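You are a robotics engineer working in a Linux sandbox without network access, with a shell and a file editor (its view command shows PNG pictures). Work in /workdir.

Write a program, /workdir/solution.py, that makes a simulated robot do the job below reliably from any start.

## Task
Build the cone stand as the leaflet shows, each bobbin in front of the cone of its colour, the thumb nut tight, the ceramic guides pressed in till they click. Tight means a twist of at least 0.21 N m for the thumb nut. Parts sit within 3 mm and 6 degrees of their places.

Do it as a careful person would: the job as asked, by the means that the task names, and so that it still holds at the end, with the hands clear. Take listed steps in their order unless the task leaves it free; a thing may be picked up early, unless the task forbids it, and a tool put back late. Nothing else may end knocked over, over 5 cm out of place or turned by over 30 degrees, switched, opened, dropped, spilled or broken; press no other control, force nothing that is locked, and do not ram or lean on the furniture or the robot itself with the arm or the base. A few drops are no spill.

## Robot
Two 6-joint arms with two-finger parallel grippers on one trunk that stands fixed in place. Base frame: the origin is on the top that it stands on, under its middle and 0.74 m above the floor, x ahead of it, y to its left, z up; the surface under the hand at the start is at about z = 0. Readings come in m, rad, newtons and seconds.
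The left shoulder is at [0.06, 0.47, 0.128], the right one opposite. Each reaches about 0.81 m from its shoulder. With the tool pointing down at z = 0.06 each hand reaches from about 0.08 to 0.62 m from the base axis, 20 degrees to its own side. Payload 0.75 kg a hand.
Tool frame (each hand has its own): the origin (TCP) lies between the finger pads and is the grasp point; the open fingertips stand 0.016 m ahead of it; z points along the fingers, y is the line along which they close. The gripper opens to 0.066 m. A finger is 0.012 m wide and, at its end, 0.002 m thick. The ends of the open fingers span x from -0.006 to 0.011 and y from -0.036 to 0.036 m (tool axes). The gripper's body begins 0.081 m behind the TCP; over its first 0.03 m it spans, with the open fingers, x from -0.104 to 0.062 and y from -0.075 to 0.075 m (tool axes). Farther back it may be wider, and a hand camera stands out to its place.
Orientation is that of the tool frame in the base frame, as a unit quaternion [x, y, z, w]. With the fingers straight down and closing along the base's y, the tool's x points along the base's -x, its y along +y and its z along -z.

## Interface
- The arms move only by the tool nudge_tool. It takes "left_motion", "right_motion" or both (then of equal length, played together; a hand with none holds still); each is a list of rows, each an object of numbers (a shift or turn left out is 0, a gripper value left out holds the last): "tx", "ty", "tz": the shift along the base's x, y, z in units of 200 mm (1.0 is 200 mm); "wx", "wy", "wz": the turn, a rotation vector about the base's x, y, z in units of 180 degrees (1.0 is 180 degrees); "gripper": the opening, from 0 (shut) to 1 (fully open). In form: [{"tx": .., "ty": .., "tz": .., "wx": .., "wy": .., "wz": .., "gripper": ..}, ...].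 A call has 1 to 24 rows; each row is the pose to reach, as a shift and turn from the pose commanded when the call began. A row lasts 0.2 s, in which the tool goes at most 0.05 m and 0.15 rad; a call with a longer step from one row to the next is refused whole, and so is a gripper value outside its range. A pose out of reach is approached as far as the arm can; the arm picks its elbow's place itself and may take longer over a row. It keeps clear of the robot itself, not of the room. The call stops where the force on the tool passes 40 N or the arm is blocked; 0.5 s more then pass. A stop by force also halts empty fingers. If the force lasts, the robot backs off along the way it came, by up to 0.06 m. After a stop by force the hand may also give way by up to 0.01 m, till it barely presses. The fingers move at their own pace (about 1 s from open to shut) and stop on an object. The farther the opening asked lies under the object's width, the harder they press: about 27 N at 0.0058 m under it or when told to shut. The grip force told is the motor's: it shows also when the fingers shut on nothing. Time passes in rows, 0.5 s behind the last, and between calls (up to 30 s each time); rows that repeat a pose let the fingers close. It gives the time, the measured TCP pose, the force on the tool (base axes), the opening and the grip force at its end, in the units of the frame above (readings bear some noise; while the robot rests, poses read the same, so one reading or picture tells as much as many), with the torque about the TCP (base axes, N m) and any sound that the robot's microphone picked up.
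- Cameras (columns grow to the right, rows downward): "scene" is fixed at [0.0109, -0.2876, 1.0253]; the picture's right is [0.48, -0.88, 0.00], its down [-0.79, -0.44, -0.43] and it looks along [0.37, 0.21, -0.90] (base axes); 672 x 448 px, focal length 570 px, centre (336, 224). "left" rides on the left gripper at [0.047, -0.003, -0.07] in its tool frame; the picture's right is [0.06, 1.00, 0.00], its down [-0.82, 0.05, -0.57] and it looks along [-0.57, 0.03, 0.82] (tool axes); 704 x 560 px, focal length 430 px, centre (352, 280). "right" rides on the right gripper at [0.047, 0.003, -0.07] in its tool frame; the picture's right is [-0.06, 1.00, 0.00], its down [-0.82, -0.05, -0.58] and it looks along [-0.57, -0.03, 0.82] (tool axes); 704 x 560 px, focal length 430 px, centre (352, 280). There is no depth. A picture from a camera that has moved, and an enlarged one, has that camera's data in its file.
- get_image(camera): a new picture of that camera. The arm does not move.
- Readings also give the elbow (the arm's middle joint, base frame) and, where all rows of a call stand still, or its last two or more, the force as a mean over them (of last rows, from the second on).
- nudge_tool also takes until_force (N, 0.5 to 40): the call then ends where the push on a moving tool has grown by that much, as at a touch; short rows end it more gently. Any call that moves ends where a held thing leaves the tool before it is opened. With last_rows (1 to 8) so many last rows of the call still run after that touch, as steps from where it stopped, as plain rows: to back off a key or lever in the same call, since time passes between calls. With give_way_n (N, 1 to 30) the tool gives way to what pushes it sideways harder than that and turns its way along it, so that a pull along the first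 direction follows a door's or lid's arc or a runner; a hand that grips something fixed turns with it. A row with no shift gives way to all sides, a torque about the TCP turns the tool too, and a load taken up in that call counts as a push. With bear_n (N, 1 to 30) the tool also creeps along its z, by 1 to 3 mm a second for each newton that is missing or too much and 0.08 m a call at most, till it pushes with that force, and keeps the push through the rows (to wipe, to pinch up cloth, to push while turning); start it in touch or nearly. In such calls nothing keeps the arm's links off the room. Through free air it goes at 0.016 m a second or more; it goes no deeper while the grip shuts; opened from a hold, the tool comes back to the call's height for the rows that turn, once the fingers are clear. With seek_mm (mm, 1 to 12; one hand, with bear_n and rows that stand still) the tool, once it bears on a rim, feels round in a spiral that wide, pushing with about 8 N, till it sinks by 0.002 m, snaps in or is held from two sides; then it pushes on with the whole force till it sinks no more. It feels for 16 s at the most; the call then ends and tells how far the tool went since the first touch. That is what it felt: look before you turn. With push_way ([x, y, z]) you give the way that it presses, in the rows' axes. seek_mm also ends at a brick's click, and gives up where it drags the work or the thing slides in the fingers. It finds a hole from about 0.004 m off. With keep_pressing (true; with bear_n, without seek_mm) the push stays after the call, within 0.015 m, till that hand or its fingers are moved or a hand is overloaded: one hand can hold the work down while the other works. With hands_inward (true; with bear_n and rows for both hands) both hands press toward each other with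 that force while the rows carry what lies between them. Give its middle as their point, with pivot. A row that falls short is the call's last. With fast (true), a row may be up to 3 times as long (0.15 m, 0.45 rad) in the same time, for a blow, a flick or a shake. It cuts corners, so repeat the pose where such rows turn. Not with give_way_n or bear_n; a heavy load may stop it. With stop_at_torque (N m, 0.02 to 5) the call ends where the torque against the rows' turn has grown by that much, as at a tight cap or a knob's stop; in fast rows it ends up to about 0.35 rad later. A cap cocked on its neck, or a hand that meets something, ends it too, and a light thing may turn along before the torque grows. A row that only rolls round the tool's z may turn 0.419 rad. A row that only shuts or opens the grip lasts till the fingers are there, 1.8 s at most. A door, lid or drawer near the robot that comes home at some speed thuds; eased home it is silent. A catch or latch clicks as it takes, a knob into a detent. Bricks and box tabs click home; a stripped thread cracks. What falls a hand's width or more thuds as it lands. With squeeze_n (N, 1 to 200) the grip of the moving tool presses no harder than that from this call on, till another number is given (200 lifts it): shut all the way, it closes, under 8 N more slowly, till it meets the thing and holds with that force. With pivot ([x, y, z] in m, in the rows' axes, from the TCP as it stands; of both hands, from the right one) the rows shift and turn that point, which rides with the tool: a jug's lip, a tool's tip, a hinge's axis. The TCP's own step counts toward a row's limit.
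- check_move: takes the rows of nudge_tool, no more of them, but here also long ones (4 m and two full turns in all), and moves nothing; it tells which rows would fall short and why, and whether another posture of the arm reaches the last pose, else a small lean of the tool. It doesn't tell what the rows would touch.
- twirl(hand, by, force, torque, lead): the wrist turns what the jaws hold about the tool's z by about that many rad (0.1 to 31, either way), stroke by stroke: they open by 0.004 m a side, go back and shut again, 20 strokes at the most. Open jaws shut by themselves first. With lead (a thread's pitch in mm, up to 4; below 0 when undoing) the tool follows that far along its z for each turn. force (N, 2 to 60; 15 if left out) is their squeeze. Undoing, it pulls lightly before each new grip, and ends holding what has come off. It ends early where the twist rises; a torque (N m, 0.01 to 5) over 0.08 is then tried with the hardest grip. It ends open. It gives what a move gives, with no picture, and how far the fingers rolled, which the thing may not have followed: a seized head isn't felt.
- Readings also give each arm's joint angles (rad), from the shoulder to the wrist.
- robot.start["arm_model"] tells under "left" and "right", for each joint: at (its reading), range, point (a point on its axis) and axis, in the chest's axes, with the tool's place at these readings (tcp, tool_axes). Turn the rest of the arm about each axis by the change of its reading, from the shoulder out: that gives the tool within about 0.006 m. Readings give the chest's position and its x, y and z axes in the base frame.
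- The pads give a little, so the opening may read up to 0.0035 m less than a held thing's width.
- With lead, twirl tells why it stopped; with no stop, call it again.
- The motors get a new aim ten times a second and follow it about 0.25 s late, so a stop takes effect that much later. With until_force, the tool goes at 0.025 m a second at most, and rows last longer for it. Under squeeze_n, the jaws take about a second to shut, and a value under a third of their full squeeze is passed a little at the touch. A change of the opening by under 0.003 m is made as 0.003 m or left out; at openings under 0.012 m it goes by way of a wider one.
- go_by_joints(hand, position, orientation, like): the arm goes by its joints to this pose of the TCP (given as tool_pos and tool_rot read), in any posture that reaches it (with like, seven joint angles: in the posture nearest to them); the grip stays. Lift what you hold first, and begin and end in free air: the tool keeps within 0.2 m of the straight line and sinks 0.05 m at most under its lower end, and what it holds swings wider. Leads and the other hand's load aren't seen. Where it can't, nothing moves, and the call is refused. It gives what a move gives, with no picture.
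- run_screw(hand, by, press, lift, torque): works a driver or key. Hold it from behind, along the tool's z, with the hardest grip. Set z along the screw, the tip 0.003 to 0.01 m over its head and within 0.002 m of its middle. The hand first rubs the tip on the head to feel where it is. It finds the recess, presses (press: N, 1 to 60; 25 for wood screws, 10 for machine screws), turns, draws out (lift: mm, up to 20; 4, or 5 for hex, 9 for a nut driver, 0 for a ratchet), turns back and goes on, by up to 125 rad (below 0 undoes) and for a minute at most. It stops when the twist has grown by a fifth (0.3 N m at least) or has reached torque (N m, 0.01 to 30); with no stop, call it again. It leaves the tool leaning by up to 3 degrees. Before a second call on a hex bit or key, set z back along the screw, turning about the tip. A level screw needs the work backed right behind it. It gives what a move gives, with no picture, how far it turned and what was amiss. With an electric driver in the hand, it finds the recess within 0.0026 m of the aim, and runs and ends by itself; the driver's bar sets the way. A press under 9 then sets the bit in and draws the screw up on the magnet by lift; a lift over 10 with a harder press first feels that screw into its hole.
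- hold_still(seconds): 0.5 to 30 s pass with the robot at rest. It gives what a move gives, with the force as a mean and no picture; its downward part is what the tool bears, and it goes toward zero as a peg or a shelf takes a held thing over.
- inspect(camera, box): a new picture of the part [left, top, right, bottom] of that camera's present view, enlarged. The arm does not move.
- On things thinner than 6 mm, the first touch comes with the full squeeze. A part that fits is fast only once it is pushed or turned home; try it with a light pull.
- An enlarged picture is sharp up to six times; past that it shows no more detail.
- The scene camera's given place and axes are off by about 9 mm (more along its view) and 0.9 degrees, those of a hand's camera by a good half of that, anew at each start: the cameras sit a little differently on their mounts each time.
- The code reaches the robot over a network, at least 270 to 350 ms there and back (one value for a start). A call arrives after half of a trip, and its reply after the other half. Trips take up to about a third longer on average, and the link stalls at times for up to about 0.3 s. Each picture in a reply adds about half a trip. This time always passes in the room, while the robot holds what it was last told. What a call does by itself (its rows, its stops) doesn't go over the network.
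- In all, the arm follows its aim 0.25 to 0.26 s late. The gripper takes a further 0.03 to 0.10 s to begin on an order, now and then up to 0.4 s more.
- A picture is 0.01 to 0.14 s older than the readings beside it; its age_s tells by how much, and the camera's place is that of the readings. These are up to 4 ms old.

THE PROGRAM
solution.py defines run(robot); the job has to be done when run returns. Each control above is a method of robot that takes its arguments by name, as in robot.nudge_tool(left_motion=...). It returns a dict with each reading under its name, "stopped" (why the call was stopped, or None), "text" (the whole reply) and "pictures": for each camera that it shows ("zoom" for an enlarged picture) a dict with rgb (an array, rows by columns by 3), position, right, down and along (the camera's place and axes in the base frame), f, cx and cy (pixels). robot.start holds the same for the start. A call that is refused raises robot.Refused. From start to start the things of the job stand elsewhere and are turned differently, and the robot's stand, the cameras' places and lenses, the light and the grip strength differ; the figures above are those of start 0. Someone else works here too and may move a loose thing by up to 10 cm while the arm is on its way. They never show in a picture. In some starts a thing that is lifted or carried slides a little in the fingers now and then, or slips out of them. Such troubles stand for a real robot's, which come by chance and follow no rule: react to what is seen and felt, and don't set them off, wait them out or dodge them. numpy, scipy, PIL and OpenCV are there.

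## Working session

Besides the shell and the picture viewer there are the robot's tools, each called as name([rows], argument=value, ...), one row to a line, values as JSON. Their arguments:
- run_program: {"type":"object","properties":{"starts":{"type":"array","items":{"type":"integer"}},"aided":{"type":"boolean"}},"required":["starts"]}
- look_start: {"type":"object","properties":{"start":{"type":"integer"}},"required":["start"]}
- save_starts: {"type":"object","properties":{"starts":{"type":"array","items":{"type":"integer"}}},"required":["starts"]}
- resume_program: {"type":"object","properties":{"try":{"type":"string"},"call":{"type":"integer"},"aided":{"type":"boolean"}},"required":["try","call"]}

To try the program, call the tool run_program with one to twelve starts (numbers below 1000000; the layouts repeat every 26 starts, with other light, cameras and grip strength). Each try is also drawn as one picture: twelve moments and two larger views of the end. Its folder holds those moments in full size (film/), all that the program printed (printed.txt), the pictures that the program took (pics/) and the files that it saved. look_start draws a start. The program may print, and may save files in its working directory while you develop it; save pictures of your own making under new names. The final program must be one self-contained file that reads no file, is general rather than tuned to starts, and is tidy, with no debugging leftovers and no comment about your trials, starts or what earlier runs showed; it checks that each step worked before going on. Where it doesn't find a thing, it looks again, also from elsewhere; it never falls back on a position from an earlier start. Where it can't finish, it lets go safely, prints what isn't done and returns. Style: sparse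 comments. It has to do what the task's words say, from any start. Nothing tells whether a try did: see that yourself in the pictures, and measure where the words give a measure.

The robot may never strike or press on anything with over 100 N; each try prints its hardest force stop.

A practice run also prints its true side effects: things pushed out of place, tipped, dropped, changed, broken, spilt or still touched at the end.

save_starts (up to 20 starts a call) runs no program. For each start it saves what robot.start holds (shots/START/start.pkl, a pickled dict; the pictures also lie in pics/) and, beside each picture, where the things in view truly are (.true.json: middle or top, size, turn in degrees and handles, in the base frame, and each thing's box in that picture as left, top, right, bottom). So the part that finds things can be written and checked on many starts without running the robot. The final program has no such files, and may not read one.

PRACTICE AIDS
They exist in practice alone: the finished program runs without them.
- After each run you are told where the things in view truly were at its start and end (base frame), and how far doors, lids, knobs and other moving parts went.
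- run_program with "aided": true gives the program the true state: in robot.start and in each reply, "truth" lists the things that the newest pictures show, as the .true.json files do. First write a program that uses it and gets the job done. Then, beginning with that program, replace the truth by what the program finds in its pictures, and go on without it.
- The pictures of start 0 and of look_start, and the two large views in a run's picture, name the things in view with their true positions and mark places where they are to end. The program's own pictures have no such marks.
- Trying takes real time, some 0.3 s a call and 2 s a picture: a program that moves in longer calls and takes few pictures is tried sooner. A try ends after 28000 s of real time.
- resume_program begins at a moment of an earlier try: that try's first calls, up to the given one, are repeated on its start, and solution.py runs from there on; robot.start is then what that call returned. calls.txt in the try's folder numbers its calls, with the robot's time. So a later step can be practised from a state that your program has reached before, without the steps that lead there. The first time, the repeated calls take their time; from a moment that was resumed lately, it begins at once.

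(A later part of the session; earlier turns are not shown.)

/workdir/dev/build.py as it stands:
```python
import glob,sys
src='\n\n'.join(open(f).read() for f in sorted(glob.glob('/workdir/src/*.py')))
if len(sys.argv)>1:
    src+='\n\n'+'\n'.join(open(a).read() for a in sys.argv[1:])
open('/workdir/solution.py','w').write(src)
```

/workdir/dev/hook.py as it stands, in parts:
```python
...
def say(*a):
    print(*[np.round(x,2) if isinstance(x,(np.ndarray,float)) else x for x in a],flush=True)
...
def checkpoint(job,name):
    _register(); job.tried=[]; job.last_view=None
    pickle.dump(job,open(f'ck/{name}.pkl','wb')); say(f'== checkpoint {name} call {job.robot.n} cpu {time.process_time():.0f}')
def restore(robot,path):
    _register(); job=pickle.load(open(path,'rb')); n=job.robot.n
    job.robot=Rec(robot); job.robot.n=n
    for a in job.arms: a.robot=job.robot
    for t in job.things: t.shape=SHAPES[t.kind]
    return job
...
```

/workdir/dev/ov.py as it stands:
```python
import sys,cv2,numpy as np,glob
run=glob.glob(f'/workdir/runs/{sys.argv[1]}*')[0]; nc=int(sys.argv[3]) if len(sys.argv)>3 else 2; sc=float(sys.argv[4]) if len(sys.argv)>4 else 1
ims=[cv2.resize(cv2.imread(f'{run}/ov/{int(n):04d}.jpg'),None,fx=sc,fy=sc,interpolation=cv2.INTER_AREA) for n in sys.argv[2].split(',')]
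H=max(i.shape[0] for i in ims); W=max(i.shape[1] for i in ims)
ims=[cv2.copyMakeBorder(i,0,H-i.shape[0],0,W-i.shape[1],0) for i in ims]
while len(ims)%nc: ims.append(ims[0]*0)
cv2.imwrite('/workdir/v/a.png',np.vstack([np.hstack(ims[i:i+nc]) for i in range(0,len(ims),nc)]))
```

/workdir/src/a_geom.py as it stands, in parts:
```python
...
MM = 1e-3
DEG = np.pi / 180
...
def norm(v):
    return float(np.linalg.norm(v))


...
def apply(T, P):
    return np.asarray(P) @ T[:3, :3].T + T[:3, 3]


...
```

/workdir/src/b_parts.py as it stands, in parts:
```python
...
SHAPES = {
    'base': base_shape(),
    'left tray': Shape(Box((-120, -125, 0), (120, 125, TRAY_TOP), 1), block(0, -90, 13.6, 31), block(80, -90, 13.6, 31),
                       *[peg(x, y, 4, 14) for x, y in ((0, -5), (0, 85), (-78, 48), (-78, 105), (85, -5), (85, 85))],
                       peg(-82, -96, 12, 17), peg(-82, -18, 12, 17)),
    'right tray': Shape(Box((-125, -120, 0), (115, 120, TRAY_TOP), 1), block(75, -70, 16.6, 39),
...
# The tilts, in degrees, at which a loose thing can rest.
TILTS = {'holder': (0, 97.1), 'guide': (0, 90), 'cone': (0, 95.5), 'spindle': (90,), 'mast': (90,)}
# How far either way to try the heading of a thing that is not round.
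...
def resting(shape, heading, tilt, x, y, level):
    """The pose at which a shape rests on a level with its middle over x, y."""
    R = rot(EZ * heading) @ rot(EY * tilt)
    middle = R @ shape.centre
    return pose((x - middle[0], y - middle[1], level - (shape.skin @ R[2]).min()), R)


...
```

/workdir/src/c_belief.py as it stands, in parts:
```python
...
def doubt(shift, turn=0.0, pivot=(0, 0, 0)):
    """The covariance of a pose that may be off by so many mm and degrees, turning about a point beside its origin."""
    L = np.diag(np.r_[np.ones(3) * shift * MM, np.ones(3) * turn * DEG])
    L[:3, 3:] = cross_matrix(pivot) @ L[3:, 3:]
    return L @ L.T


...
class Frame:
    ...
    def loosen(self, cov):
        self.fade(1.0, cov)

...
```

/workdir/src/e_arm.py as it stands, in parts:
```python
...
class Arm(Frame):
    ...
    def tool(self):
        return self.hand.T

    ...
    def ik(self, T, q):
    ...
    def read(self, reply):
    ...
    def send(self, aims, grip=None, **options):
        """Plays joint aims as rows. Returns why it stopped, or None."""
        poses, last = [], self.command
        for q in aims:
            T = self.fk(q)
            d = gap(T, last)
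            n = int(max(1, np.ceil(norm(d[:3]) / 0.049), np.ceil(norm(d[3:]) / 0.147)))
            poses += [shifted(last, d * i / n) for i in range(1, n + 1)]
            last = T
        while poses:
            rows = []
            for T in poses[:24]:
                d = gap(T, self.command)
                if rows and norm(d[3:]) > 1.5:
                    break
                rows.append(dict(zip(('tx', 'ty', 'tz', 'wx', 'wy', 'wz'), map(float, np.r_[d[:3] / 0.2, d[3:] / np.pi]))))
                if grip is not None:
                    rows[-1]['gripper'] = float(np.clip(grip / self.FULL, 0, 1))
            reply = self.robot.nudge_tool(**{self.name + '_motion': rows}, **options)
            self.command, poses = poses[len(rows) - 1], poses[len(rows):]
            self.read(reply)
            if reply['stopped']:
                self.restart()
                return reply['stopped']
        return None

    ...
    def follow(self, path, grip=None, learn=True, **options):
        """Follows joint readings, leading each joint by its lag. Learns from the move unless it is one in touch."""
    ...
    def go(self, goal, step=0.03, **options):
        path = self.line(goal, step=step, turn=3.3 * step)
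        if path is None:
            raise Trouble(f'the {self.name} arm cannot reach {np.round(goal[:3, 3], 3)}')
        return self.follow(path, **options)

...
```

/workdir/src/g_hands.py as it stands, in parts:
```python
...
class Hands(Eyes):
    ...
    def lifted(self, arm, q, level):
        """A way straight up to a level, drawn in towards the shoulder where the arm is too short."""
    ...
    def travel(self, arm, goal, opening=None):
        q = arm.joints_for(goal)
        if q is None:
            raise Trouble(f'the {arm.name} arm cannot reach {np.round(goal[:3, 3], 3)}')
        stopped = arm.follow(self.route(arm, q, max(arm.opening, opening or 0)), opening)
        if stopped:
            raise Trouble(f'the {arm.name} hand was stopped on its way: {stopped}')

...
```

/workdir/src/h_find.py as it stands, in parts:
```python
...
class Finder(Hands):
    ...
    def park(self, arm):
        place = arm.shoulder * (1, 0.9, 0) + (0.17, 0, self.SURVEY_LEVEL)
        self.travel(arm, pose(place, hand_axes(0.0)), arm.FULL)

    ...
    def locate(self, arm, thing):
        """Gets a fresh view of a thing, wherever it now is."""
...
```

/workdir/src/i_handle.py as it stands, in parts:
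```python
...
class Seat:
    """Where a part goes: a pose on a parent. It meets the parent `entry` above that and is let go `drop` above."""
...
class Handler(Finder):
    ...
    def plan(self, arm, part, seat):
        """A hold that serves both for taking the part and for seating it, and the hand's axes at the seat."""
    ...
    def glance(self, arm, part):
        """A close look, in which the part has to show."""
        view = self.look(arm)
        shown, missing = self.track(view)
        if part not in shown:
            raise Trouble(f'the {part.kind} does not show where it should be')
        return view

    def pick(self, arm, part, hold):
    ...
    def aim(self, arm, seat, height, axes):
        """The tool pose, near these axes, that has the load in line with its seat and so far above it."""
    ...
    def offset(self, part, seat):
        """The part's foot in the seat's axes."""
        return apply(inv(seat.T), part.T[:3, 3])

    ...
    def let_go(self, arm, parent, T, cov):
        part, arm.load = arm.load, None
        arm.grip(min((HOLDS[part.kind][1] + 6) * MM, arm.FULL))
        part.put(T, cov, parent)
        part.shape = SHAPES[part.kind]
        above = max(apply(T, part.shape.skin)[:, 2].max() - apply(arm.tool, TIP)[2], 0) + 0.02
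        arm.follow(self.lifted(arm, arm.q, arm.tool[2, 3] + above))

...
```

```bash
cd /workdir && head -24 runs/022_start13/printed.txt; ls runs/022_start13/ov; python3 dev/ov.py 022 $(ls runs/022_start13/ov | awk 'NR==1||NR==2||NR==4||NR==8' | sed 's/.jpg//' | tr '\n' ',' | sed 's/,$//') 2 0.9
```

```text
limits [-3.05  3.05] axis [ 0.01  0.03 -1.  ] [ 0.01  0.01 -1.  ]
 q5 1.35 total 1.35 [-0.3   0.06  0.04] [-0.3 -1.2 -3.6]
 q5 2.6 total 2.6 [ 0.   -0.03  0.03] [-1.6 -2.5 -3. ]
  grip 42.1 0.1
  [408] track 0.69 z2.7 1.7s base48 righ83 bobb79 bobb68 wash56 nut69 dish63 cone67 MISS mast 0.19 MISS guide arm 0.31 MISS dish 0.40 MISS felt 0.27
    off [-0.6 -0.9  7.8] tilt 1.9 F [0. 4. 2.]
  grip 30.8 24.0
 q5 -1.25 total 3.94 [-0.08 -0.06  0.04] [-2.8 -7.   0. ]
 q5 0.1 total 5.29 [-0.1  -0.04  0.06] [2.9 6.  1.7]
 q5 1.45 total 6.64 [ 0.09 -0.08  0.04] [-2.2 -3.4  0.5]
 q5 2.6 total 7.79 [-0.26  0.12  0.04] [3.1 8.2 6.2]
  grip 41.7 0.1
  [422] track 0.67 z2.7 1.3s base50 righ85 bobb79 bobb70 wash61 nut64 dish46 dish63 cone65 MISS mast 0.28 MISS guide arm 0.25 MISS felt 0.24
    off [-0.8 -1.   7. ] tilt 1.8 F [-0. -2. -1.]
  grip 30.4 23.9
 q5 -1.25 total 9.14 [-0.35  0.02  0.01] [1.2 4.6 7. ]
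 q5 0.1 total 10.48 [ 0.19 -0.07  0.04] [0.4 0.9 0.7]
 q5 1.44 total 11.83 [-0.2  -0.06  0.06] [0.5 0.7 1.4]
 q5 2.6 total 12.99 [ 0.26 -0.13  0.02] [-0.5 -0.1 -0.6]
  grip 42.1 0.0
  [437] track 0.69 z3.5 1.2s base52 righ83 bobb78 bobb65 wash72 nut68 dish56 dish56 cone70 MISS mast 0.34 MISS guide arm 0.25 MISS spindle 0.33 MISS felt 0.30
    off [-0.7 -1.   5.9] tilt 1.2 F [2. 6. 4.]
  grip 30.0 23.7
 q5 -1.25 total 14.33 [-0.13  0.04  0.06] [1.6 3.3 0. ]
0408.jpg
0422.jpg
0437.jpg
0452.jpg
0464.jpg
0479.jpg
0494.jpg
0511.jpg
```

View /workdir/v/a.png

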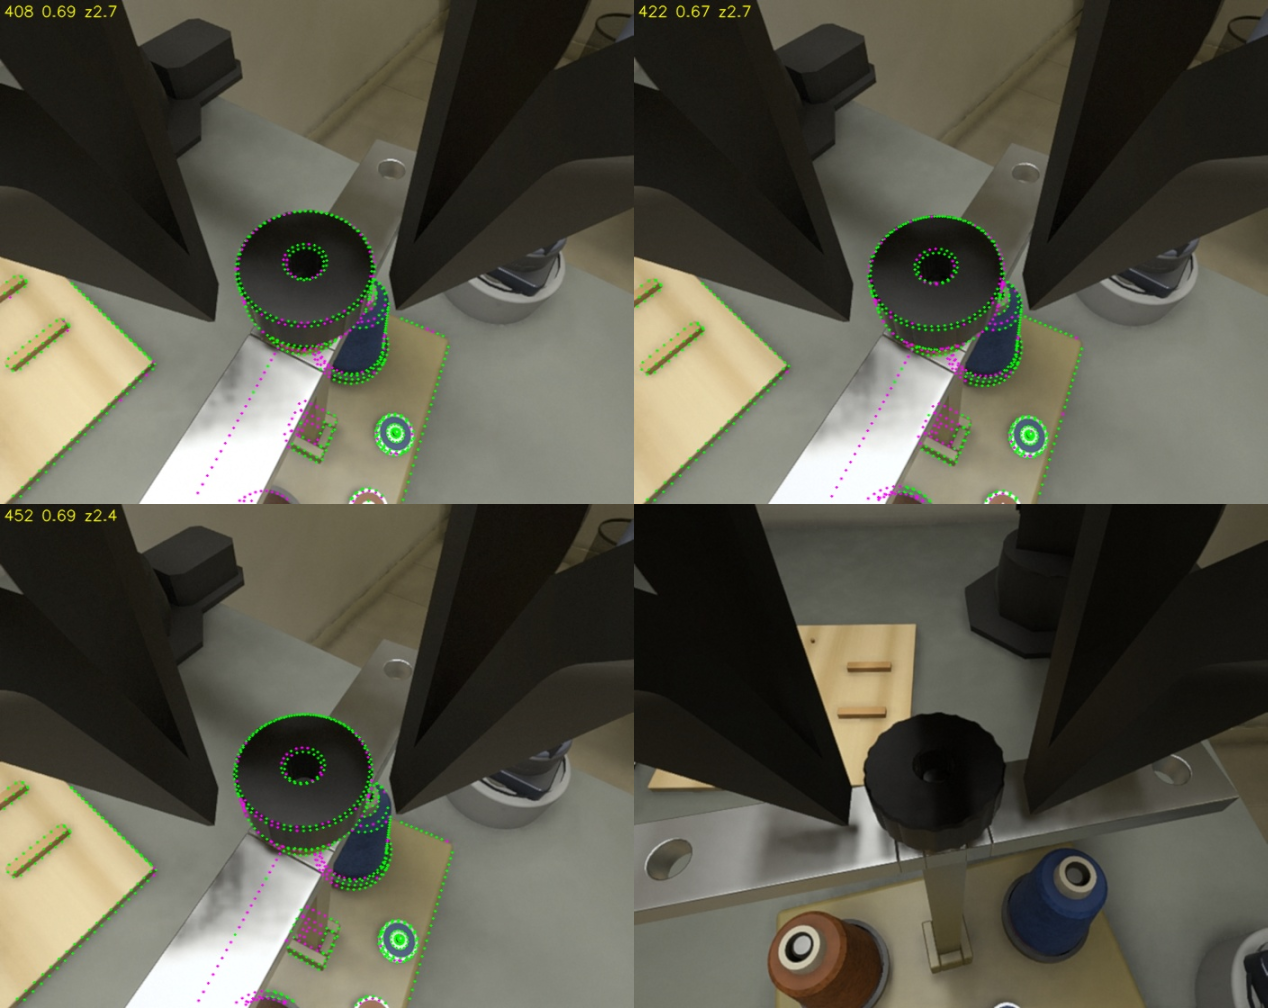

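```bash
cd /workdir && python3 - <<'E'
p='src/e_arm.py'; s=open(p).read()
s=s.replace("if rows and norm(d[3:]) > 1.5:","if rows and norm(d[3:]) > 2.9:")
open(p,'w').write(s)
E
cat > dev/e13.py <<'E'
def parts(job,kind,colour=None): return [t for t in job.things if t.kind==kind and not t.fitted and colour in(None,t.colour)]
def run(robot):
    job=restore(robot,'/workdir/runs/022_start13/ck/snug.pkl'); b=job.base; arm=job.right; part=arm.load
    for i in range(12):
        arm.send([arm.ik(arm.command,arm.q)+np.r_[np.zeros(5),.04]]*3)
        say(' q5',arm.q[5]*100,np.array(arm.reply['right_torque']),arm.force)
        if abs(arm.reply['right_torque'][2])>.45 or arm.q[5]>2.98: break
    job.let_go(arm,job.mast,Seat(job.mast,0,0,213,0).T,doubt((.3,.3,1),1)); part.fitted=True
    job.mast.loosen(doubt(.2,(.7,.7,1.5))); job.bar.loosen(doubt(.4,(.5,.5,2)))
    job.glance(arm,part); print([t for t in job.robot.truth if 'nut' in str(t)])
    checkpoint(job,'nut')
    for x in (-68,68):
        part=parts(job,'guide')[0]; seat=Seat(job.bar,x,0,2,7)
        job.locate(arm, part)
        hold, axes = job.plan(arm, part, seat)
        job.pick(arm, part, hold)
        arm.follow(job.lifted(arm, arm.q, arm.tool[2, 3] + 0.045))
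        job.travel(arm, job.aim(arm, seat, seat.entry + 0.02, axes))
        job.glance(arm, part)
        arm.go(job.aim(arm, seat, seat.entry + 0.01, axes), 0.008)
        job.glance(arm, part)
        for height in (6, 4, 6, 4):
            arm.go(job.aim(arm, seat, seat.entry + height * MM, axes), 0.008)
            if norm(job.offset(part, seat)[:2]) < 0.7 * MM: break
        for d in range(0,30,3):
            arm.go(job.aim(arm, seat, -d*MM, axes), 0.004, learn=False); job.offset(part,seat)
            extra={k:v for k,v in arm.reply.items() if 'left' not in k and 'right' not in k and 'chest' not in k and k not in('text','pictures','t','stopped','truth')}
            if extra: print(extra); break
        arm.follow([arm.q],learn=False); job.offset(part,seat)
        job.let_go(arm, seat.parent, seat.T, doubt((0.3, 0.3, 1.5), 1.0))
        job.mast.loosen(doubt(.2,(.7,.7,1))); job.glance(arm, part); job.offset(part,seat)
        part.fitted = True
    job.park(arm); job.robot.get_image(camera='scene')
E
python3 dev/build.py dev/hook.py dev/e13.py
```

```text
(no output)
```

resume_program(try="022_start13", call=501, aided=true)

```text
start 13: the program ran to its end; ended at 1201 s after 71 calls; force stops 0; side effects: none; picture: runs/023_start13/film.png
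truly, at the start (base frame, m): cone stand base middle [0.37, -0.066, 0.021], turned -178.0 degrees; square mast middle [0.436, -0.397, 0.121], turned -93.0 degrees; spindle middle [0.355, 0.14, 0.062], turned 90.0 degrees; cone dish middle [0.355, 0.315, 0.015], turned 90.0 degrees; felt pad middle [0.273, 0.212, 0.02], turned 90.0 degrees; cone holder middle [0.246, 0.354, 0.027], turned -127.0 degrees; brown thread cone middle [0.44, 0.225, 0.05], turned 90.0 degrees; large brown bobbin middle [0.361, -0.409, 0.015], turned 87.0 degrees; spindle middle [0.435, 0.14, 0.062], turned 90.0 degrees; cone dish middle [0.355, 0.225, 0.015], turned 90.0 degrees; felt pad middle [0.273, 0.134, 0.02], turned 90.0 degrees; cone holder middle [0.277, 0.278, 0.027], turned 90.0 degrees; blue thread cone middle [0.44, 0.315, 0.05], turned 90.0 degrees; large blue bobbin middle [0.363, -0.354, 0.015], turned 87.0 degrees; guide arm middle [0.29, -0.32, 0.022], turned -93.0 degrees; thick washer middle [0.435, -0.322, 0.019], turned 87.0 degrees
truly, at the end (base frame, m): cone stand base middle [0.214, -0.047, 0.021], turned -170.0 degrees; square mast middle [0.216, -0.057, 0.126], turned 10.0 degrees; cone dish middle [0.149, -0.068, 0.037], turned -20.0 degrees; brown thread cone middle [0.283, -0.044, 0.083], turned 84.0 degrees; large brown bobbin middle [0.233, 0.001, 0.02], turned 100.0 degrees; cone dish middle [0.283, -0.045, 0.037], turned 10.0 degrees; blue thread cone middle [0.149, -0.068, 0.083], turned -6.0 degrees; large blue bobbin middle [0.181, -0.008, 0.02], turned 40.0 degrees; guide arm middle [0.216, -0.057, 0.218], turned -172.0 degrees; thumb nut middle [0.216, -0.057, 0.236], turned 22.0 degrees; ceramic thread guide middle [0.149, -0.067, 0.225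], turned 127.0 degrees; ceramic thread guide middle [0.283, -0.047, 0.224], turned 127.0 degrees; flannel middle [0.296, 0.495, 0.021], its own corners [[0.317, 0.484, 0.001], [0.221, 0.517, 0.001], [0.352, 0.422, 0.029], [0.426, 0.438, 0.005]], 25% lying open; mast parts board middle [0.356, -0.324, 0.02], turned -93.0 degrees; spindle parts board middle [0.355, 0.23, 0.016], turned -90.0 degrees
 cone80
[{'name': 'thumb nut', 'centre': [0.216, -0.057, 0.236], 'size': [0.032, 0.032, 0.018], 'yaw': 20.0, 'tilt': 0, 'foot_top_z': [0.227, 0.245]}]
== checkpoint nut call 515 cpu 3
  [518] track 0.84 z1.7 0.3s righ89 guid72 guid72
plan guide right tilt 8 take 26 put 67 4.3s
  [520] track 0.78 z1.3 0.3s righ78 guid77 guid66
  [522] track 0.77 z0.9 0.2s righ77 guid76
  grip 14.8 24.2
  [527] track 0.80 z2.7 0.9s base84 left87 bobb55 guid79 nut72 guid73 dish82 cone74 MISS spindle 0.35
  [529] track 0.82 z1.6 0.8s base82 left87 bobb61 guid77 wash64 nut71 guid78 dish82 cone83 MISS spindle 0.39
    off [-0.7 -0.9 10.9] tilt 0.4 F [6. 9. 5.]
    off [-0.5 -0.4  8.9] tilt 0.2 F [4. 6. 1.]
    off [0.6 0.5 2.3] tilt 0.1 F [3. 6. 3.]
    off [-2.   0.2  0.5] tilt 0.5 F [ 5.  8. 10.]
    off [-2.3  0.2  0.3] tilt 0.7 F [ 7. 10. 11.]
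    off [-3.   0.6 -0. ] tilt 1.4 F [4. 2. 8.]
   >> 536 nudge_tool None ['heard: snap']
    off [-4.8  0.9 -1.6] tilt 1.9 F [ 4.  2. 11.]
{'heard': 'snap'}
    off [-4.4  1.  -1.3] tilt 1.9 F [0. 1. 1.]
  grip 21.8 0.0
  [540] track 0.85 z1.6 0.5s base86 left89 bobb66 guid86 nut75 guid82 spin48 dish77 cone76
    off [-0.1  0.1  0.3] tilt 0.5 F [-3. -8. -5.]
  [542] track 0.82 z3.6 0.3s base60 righ85 guid72
plan guide right tilt 0 take 41 put 83 1.3s
  [544] track 0.82 z2.0 0.3s righ80 guid83
  [546] track 0.79 z0.9 0.3s righ77 guid80
  grip 14.4 23.6
  [552] track 0.79 z3.3 0.5s base71 left85 mast79 guid82 wash51 nut79 guid82 spin45 spin48 dish79 dish77 felt69 felt46 cone81 cone81
  [554] track 0.79 z1.6 0.8s base71 left84 mast79 guid88 wash43 nut78 guid81 spin47 spin47 dish80 dish78 felt74 felt53 cone80 cone81
    off [ 0.5  0.5 14.5] tilt 0.1 F [-1. -2. -2.]
    off [-0.1  0.5  8.9] tilt 0.2 F [-1. -1. -1.]
    off [1.  1.  6.7] tilt 1.0 F [-1. -0.  0.]
    off [ 3.7 -0.4  5. ] tilt 1.3 F [-2. -2. 10.]
    off [ 4.5 -1.8  4.4] tilt 1.6 F [-2.  2. 17.]
    off [ 4.4 -1.6  2. ] tilt 1.7 F [-4. -2. 15.]
    off [ 4.6 -1.7 -0.3] tilt 1.8 F [-4. -1. 16.]
    off [ 5.  -1.8 -1.6] tilt 2.0 F [-4.  1. 19.]
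    off [ 4.9 -2.4 -3.8] tilt 2.2 F [-4.  3. 21.]
    off [ 5.3 -2.3 -4.3] tilt 2.4 F [-4.  1. 22.]
    off [ 5.7 -2.7 -4.4] tilt 2.9 F [-2.  4. 27.]
    off [ 5.8 -3.3 -4.7] tilt 3.5 F [-5.  2. 28.]
    off [ 4.8 -3.  -3.1] tilt 3.7 F [ 0. -1.  4.]
  grip 21.5 0.1
  [570] track 0.78 z2.1 0.5s base65 left84 mast80 guid81 wash44 nut76 guid84 spin48 spin48 dish83 dish79 felt62 cone82 cone84
    off [ 0.4 -0.   0.6] tilt 0.7 F [-1. -6. -4.]
```

```bash
cd /workdir && head -18 runs/023_start13/printed.txt; grep -i -n -E 'heard|sound' runs/023_start13/log.txt; python3 dev/ov.py 023 529,540,554,570 2 0.9
```

```text
 q5 258.59 [0.15 0.   0.16] [-0.28 -1.46 -1.66]
 q5 262.43 [0.18 0.03 0.22] [-0.5  -1.31 -2.01]
 q5 266.24 [0.22 0.08 0.24] [-0.82 -3.16 -4.39]
 q5 270.02 [-0.23  0.04  0.28] [1.99 3.97 4.57]
 q5 274.09 [0.21 0.13 0.32] [-0.19 -1.27 -1.88]
 q5 277.93 [0.2  0.11 0.34] [ 0.39 -1.53 -2.54]
 q5 281.89 [0.15 0.1  0.35] [ 0.   -1.39 -2.28]
 q5 285.32 [0.   0.01 0.3 ] [-0.64 -1.95 -3.15]
 q5 290.14 [0.1  0.09 0.39] [ 0.41 -0.56 -2.49]
 q5 294.39 [0.14 0.09 0.37] [-1.11 -4.13 -6.83]
 q5 299.42 [0.23 0.06 0.17] [-2.01 -5.03 -6.37]
  grip 38.2 0.1
  [515] track 0.81 z3.6 1.6s base73 righ85 bobb71 mast44 guid85 nut76 spin57 spin62 dish81 dish83 cone79 cone80
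[{'name': 'thumb nut', 'centre': [0.216, -0.057, 0.236], 'size': [0.032, 0.032, 0.018], 'yaw': 20.0, 'tilt': 0, 'foot_top_z': [0.227, 0.245]}]
== checkpoint nut call 515 cpu 3
  [518] track 0.84 z1.7 0.3s righ89 guid72 guid72
plan guide right tilt 8 take 26 put 67 4.3s
  [520] track 0.78 z1.3 0.3s righ78 guid77 guid66
44:536 nudge_tool {'right_motion': 6} t=1131.3 None ['heard: snap']
```

View /workdir/v/a.png

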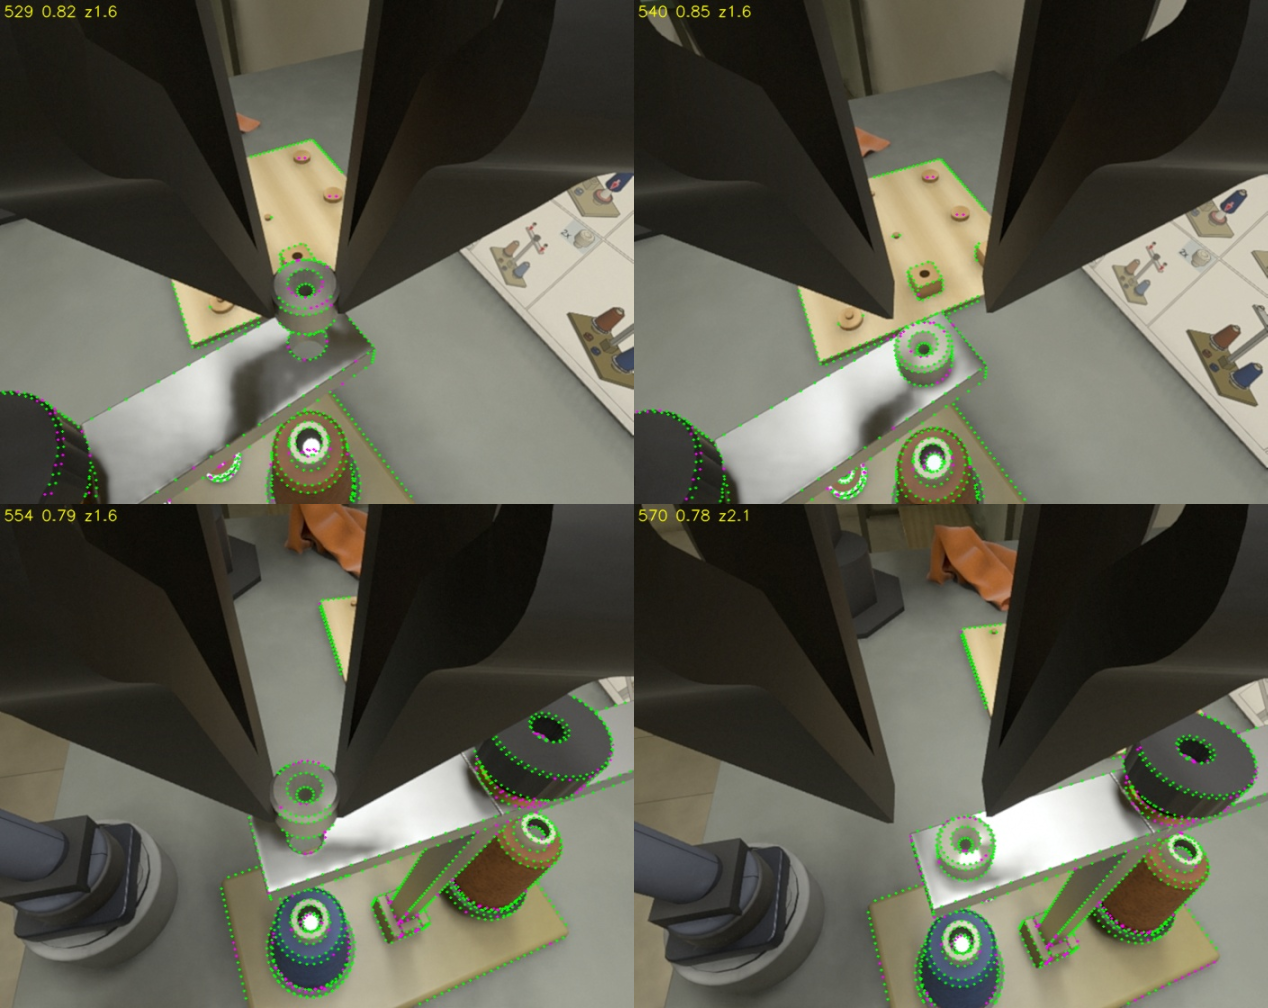

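```bash
cd /workdir
python3 - <<'E'
p='src/b_parts.py'; s=open(p).read()
s=s.replace("""TILTS = {'holder': (0, 97.1), 'guide': (0, 90), 'cone': (0, 95.5), 'spindle': (90,), 'mast': (90,)}""",
"""TILTS = {'holder': (0, 82.7), 'guide': (0, 90, 180), 'cone': (0, 84.3), 'spindle': (0, 90), 'mast': (0, 90),
         'dish': (0, 180), 'nut': (0, 180)}""")
open(p,'w').write(s)
E
grep -n "TILTS" -A1 src/b_parts.py; python3 - <<'E'
import sys
exec(open('/workdir/dev/vis.py').read())
for k in('holder','cone'):
    sh=SHAPES[k]
    for t in(82.7,84.3,95.5,97.1):
        T=resting(sh,0,t*DEG,0,0,0); print(k,t,apply(T,sh.centre)[2]*1e3)
E
cat dev/lay.py; cat dev/data.py dev/t11.py
```

```text
84:TILTS = {'holder': (0, 82.7), 'guide': (0, 90, 180), 'cone': (0, 84.3), 'spindle': (0, 90), 'mast': (0, 90),
85-         'dish': (0, 180), 'nut': (0, 180)}
holder 82.7 15.921100758996124
holder 84.3 15.476404029983117
holder 95.5 12.04619070152559
holder 97.1 11.515413601388921
cone 82.7 29.88567969676866
cone 84.3 28.871821686851376
cone 95.5 21.19084475833011
cone 97.1 21.702173008655517
import json,glob,numpy as np
def truth(s):
    T={}
    for f in glob.glob(f'/workdir/shots/{s}/pics/*.true.json'):
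        for t in json.load(open(f))['things'] or []: T[(t['name'],tuple(t['centre']))]=t
    return list(T.values())
if __name__=='__main__':
  for s in range(26):
    T=truth(s); g=lambda n:[t for t in T if n in t['name']]
    print(s,'base',[(t['centre'][:2],t['yaw']) for t in g('base')],'spin',[(t['centre'][:2],t['yaw']) for t in g('spindle')][:1],'mast',[(t['centre'][:2],t['yaw']) for t in g('mast')],[(t['name'][:9],t['centre'],t['tilt']) for t in T if t['tilt']>3])
exec(open('/workdir/dev/vis.py').read())
SET=(0,1,2,5,8,11,12,14,16,19,22,24)
def dataset(s,run='009'):
    d=pickle.load(open(f'/workdir/runs/{run}_start{s}/data.pkl','rb')); P=d['pics']
    st={**P[0]['read'],'text':'','pictures':{'left':P[0],'right':P[1]}}
    return st,P
def viewof(E,p):
    arm=getattr(E,p['cam']); arm.read({**p['read'],'text':''}); return arm,arm.hide_fingers(arm.view(p))
KIND={'cone stand base':'base','square mast':'mast','spindle':'spindle','cone dish':'dish','felt pad':'felt','cone holder':'holder','brown thread cone':'cone','blue thread cone':'cone','large brown bobbin':'bobbin','large blue bobbin':'bobbin','guide arm':'guide arm','thick washer':'washer','thumb nut':'nut'}
exec(open('/workdir/dev/data.py').read())
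ims=[]
for s in [int(a) for a in sys.argv[1:]] or SET:
    st,P=dataset(s); E=Eyes(Fake(st)); tr=P[0]['truth']; out=[]; t0=time.time()
    for arm in E.arms: E.find_fingers(arm,st['pictures'][arm.name])
    for th,idx,c,r in ((E.base,(2,3),(.35,-.1),.18),(E.trays[E.right],(4,5,6),(.37,-.37),.15),(E.trays[E.left],(7,8,9,10,11),(.35,.21),.15)):
        parts=[]
        for i in idx:
            arm,v=viewof(E,P[i])
            if not th.known and E.hunt(v,th,c,r):
                for k,x,y,z,a in TRAYS.get(th.kind,()):
                    p=E.add(k); p.home=th.T@flat_pose(x*MM,y*MM,z*MM,a*DEG); p.put(p.home,doubt((1.5,1.5,.5),(.3,.3,2*(k in HEADINGS))),th); parts.append(p)
            seen,missing=E.track(v)
            for p in missing:
                if p not in parts: out.append(f'MISS{i} {p.kind} {p.support:.2f}')
                else: p.known=False; out.append(f'm{i} {p.kind} {p.support:.2f}')
            for p in parts:
                if not p.known:
                    ok=E.hunt(v,p,p.home[:2,3],.2); m=sorted([x[1] for x in E.tried])[::-1][:3]
                    out.append(f'h{i} {p.kind} {ok} {np.array(m)}')
            if i==idx[-1] and parts: ims.append(overlay(v,[Body(t.shape,t.T) for t in E.known()],.6,text=s))
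    print(s,f'{time.time()-t0:.0f}s',*out,sep=' | ')
    err=[]
    for t in tr:
        c=[p for p in E.known() if p.kind==KIND[t['name']]]
        d=[apply(p.T,p.shape.centre)-t['centre'] for p in c]; k=np.argmin([norm(x) for x in d]); p=c[k]
        err.append(norm(d[k])/MM); tilt=angle_between(p.axis,EZ)/DEG
        if err[-1]>5 or abs(tilt-t['tilt'])>3 or (p.kind in('cone','bobbin') and str(p.colour) not in t['name']): print('   BAD',t['name'],d[k]/MM,round(tilt),t['tilt'],p.colour)
    print('   median err',np.median(err).round(1),'guides',[(round(angle_between(p.axis,EZ)/DEG),p.known) for p in E.things if p.kind=='guide'])
pickle.dump(ims,open(f'/tmp/ims{sys.argv[1]}.pkl','wb'))
```

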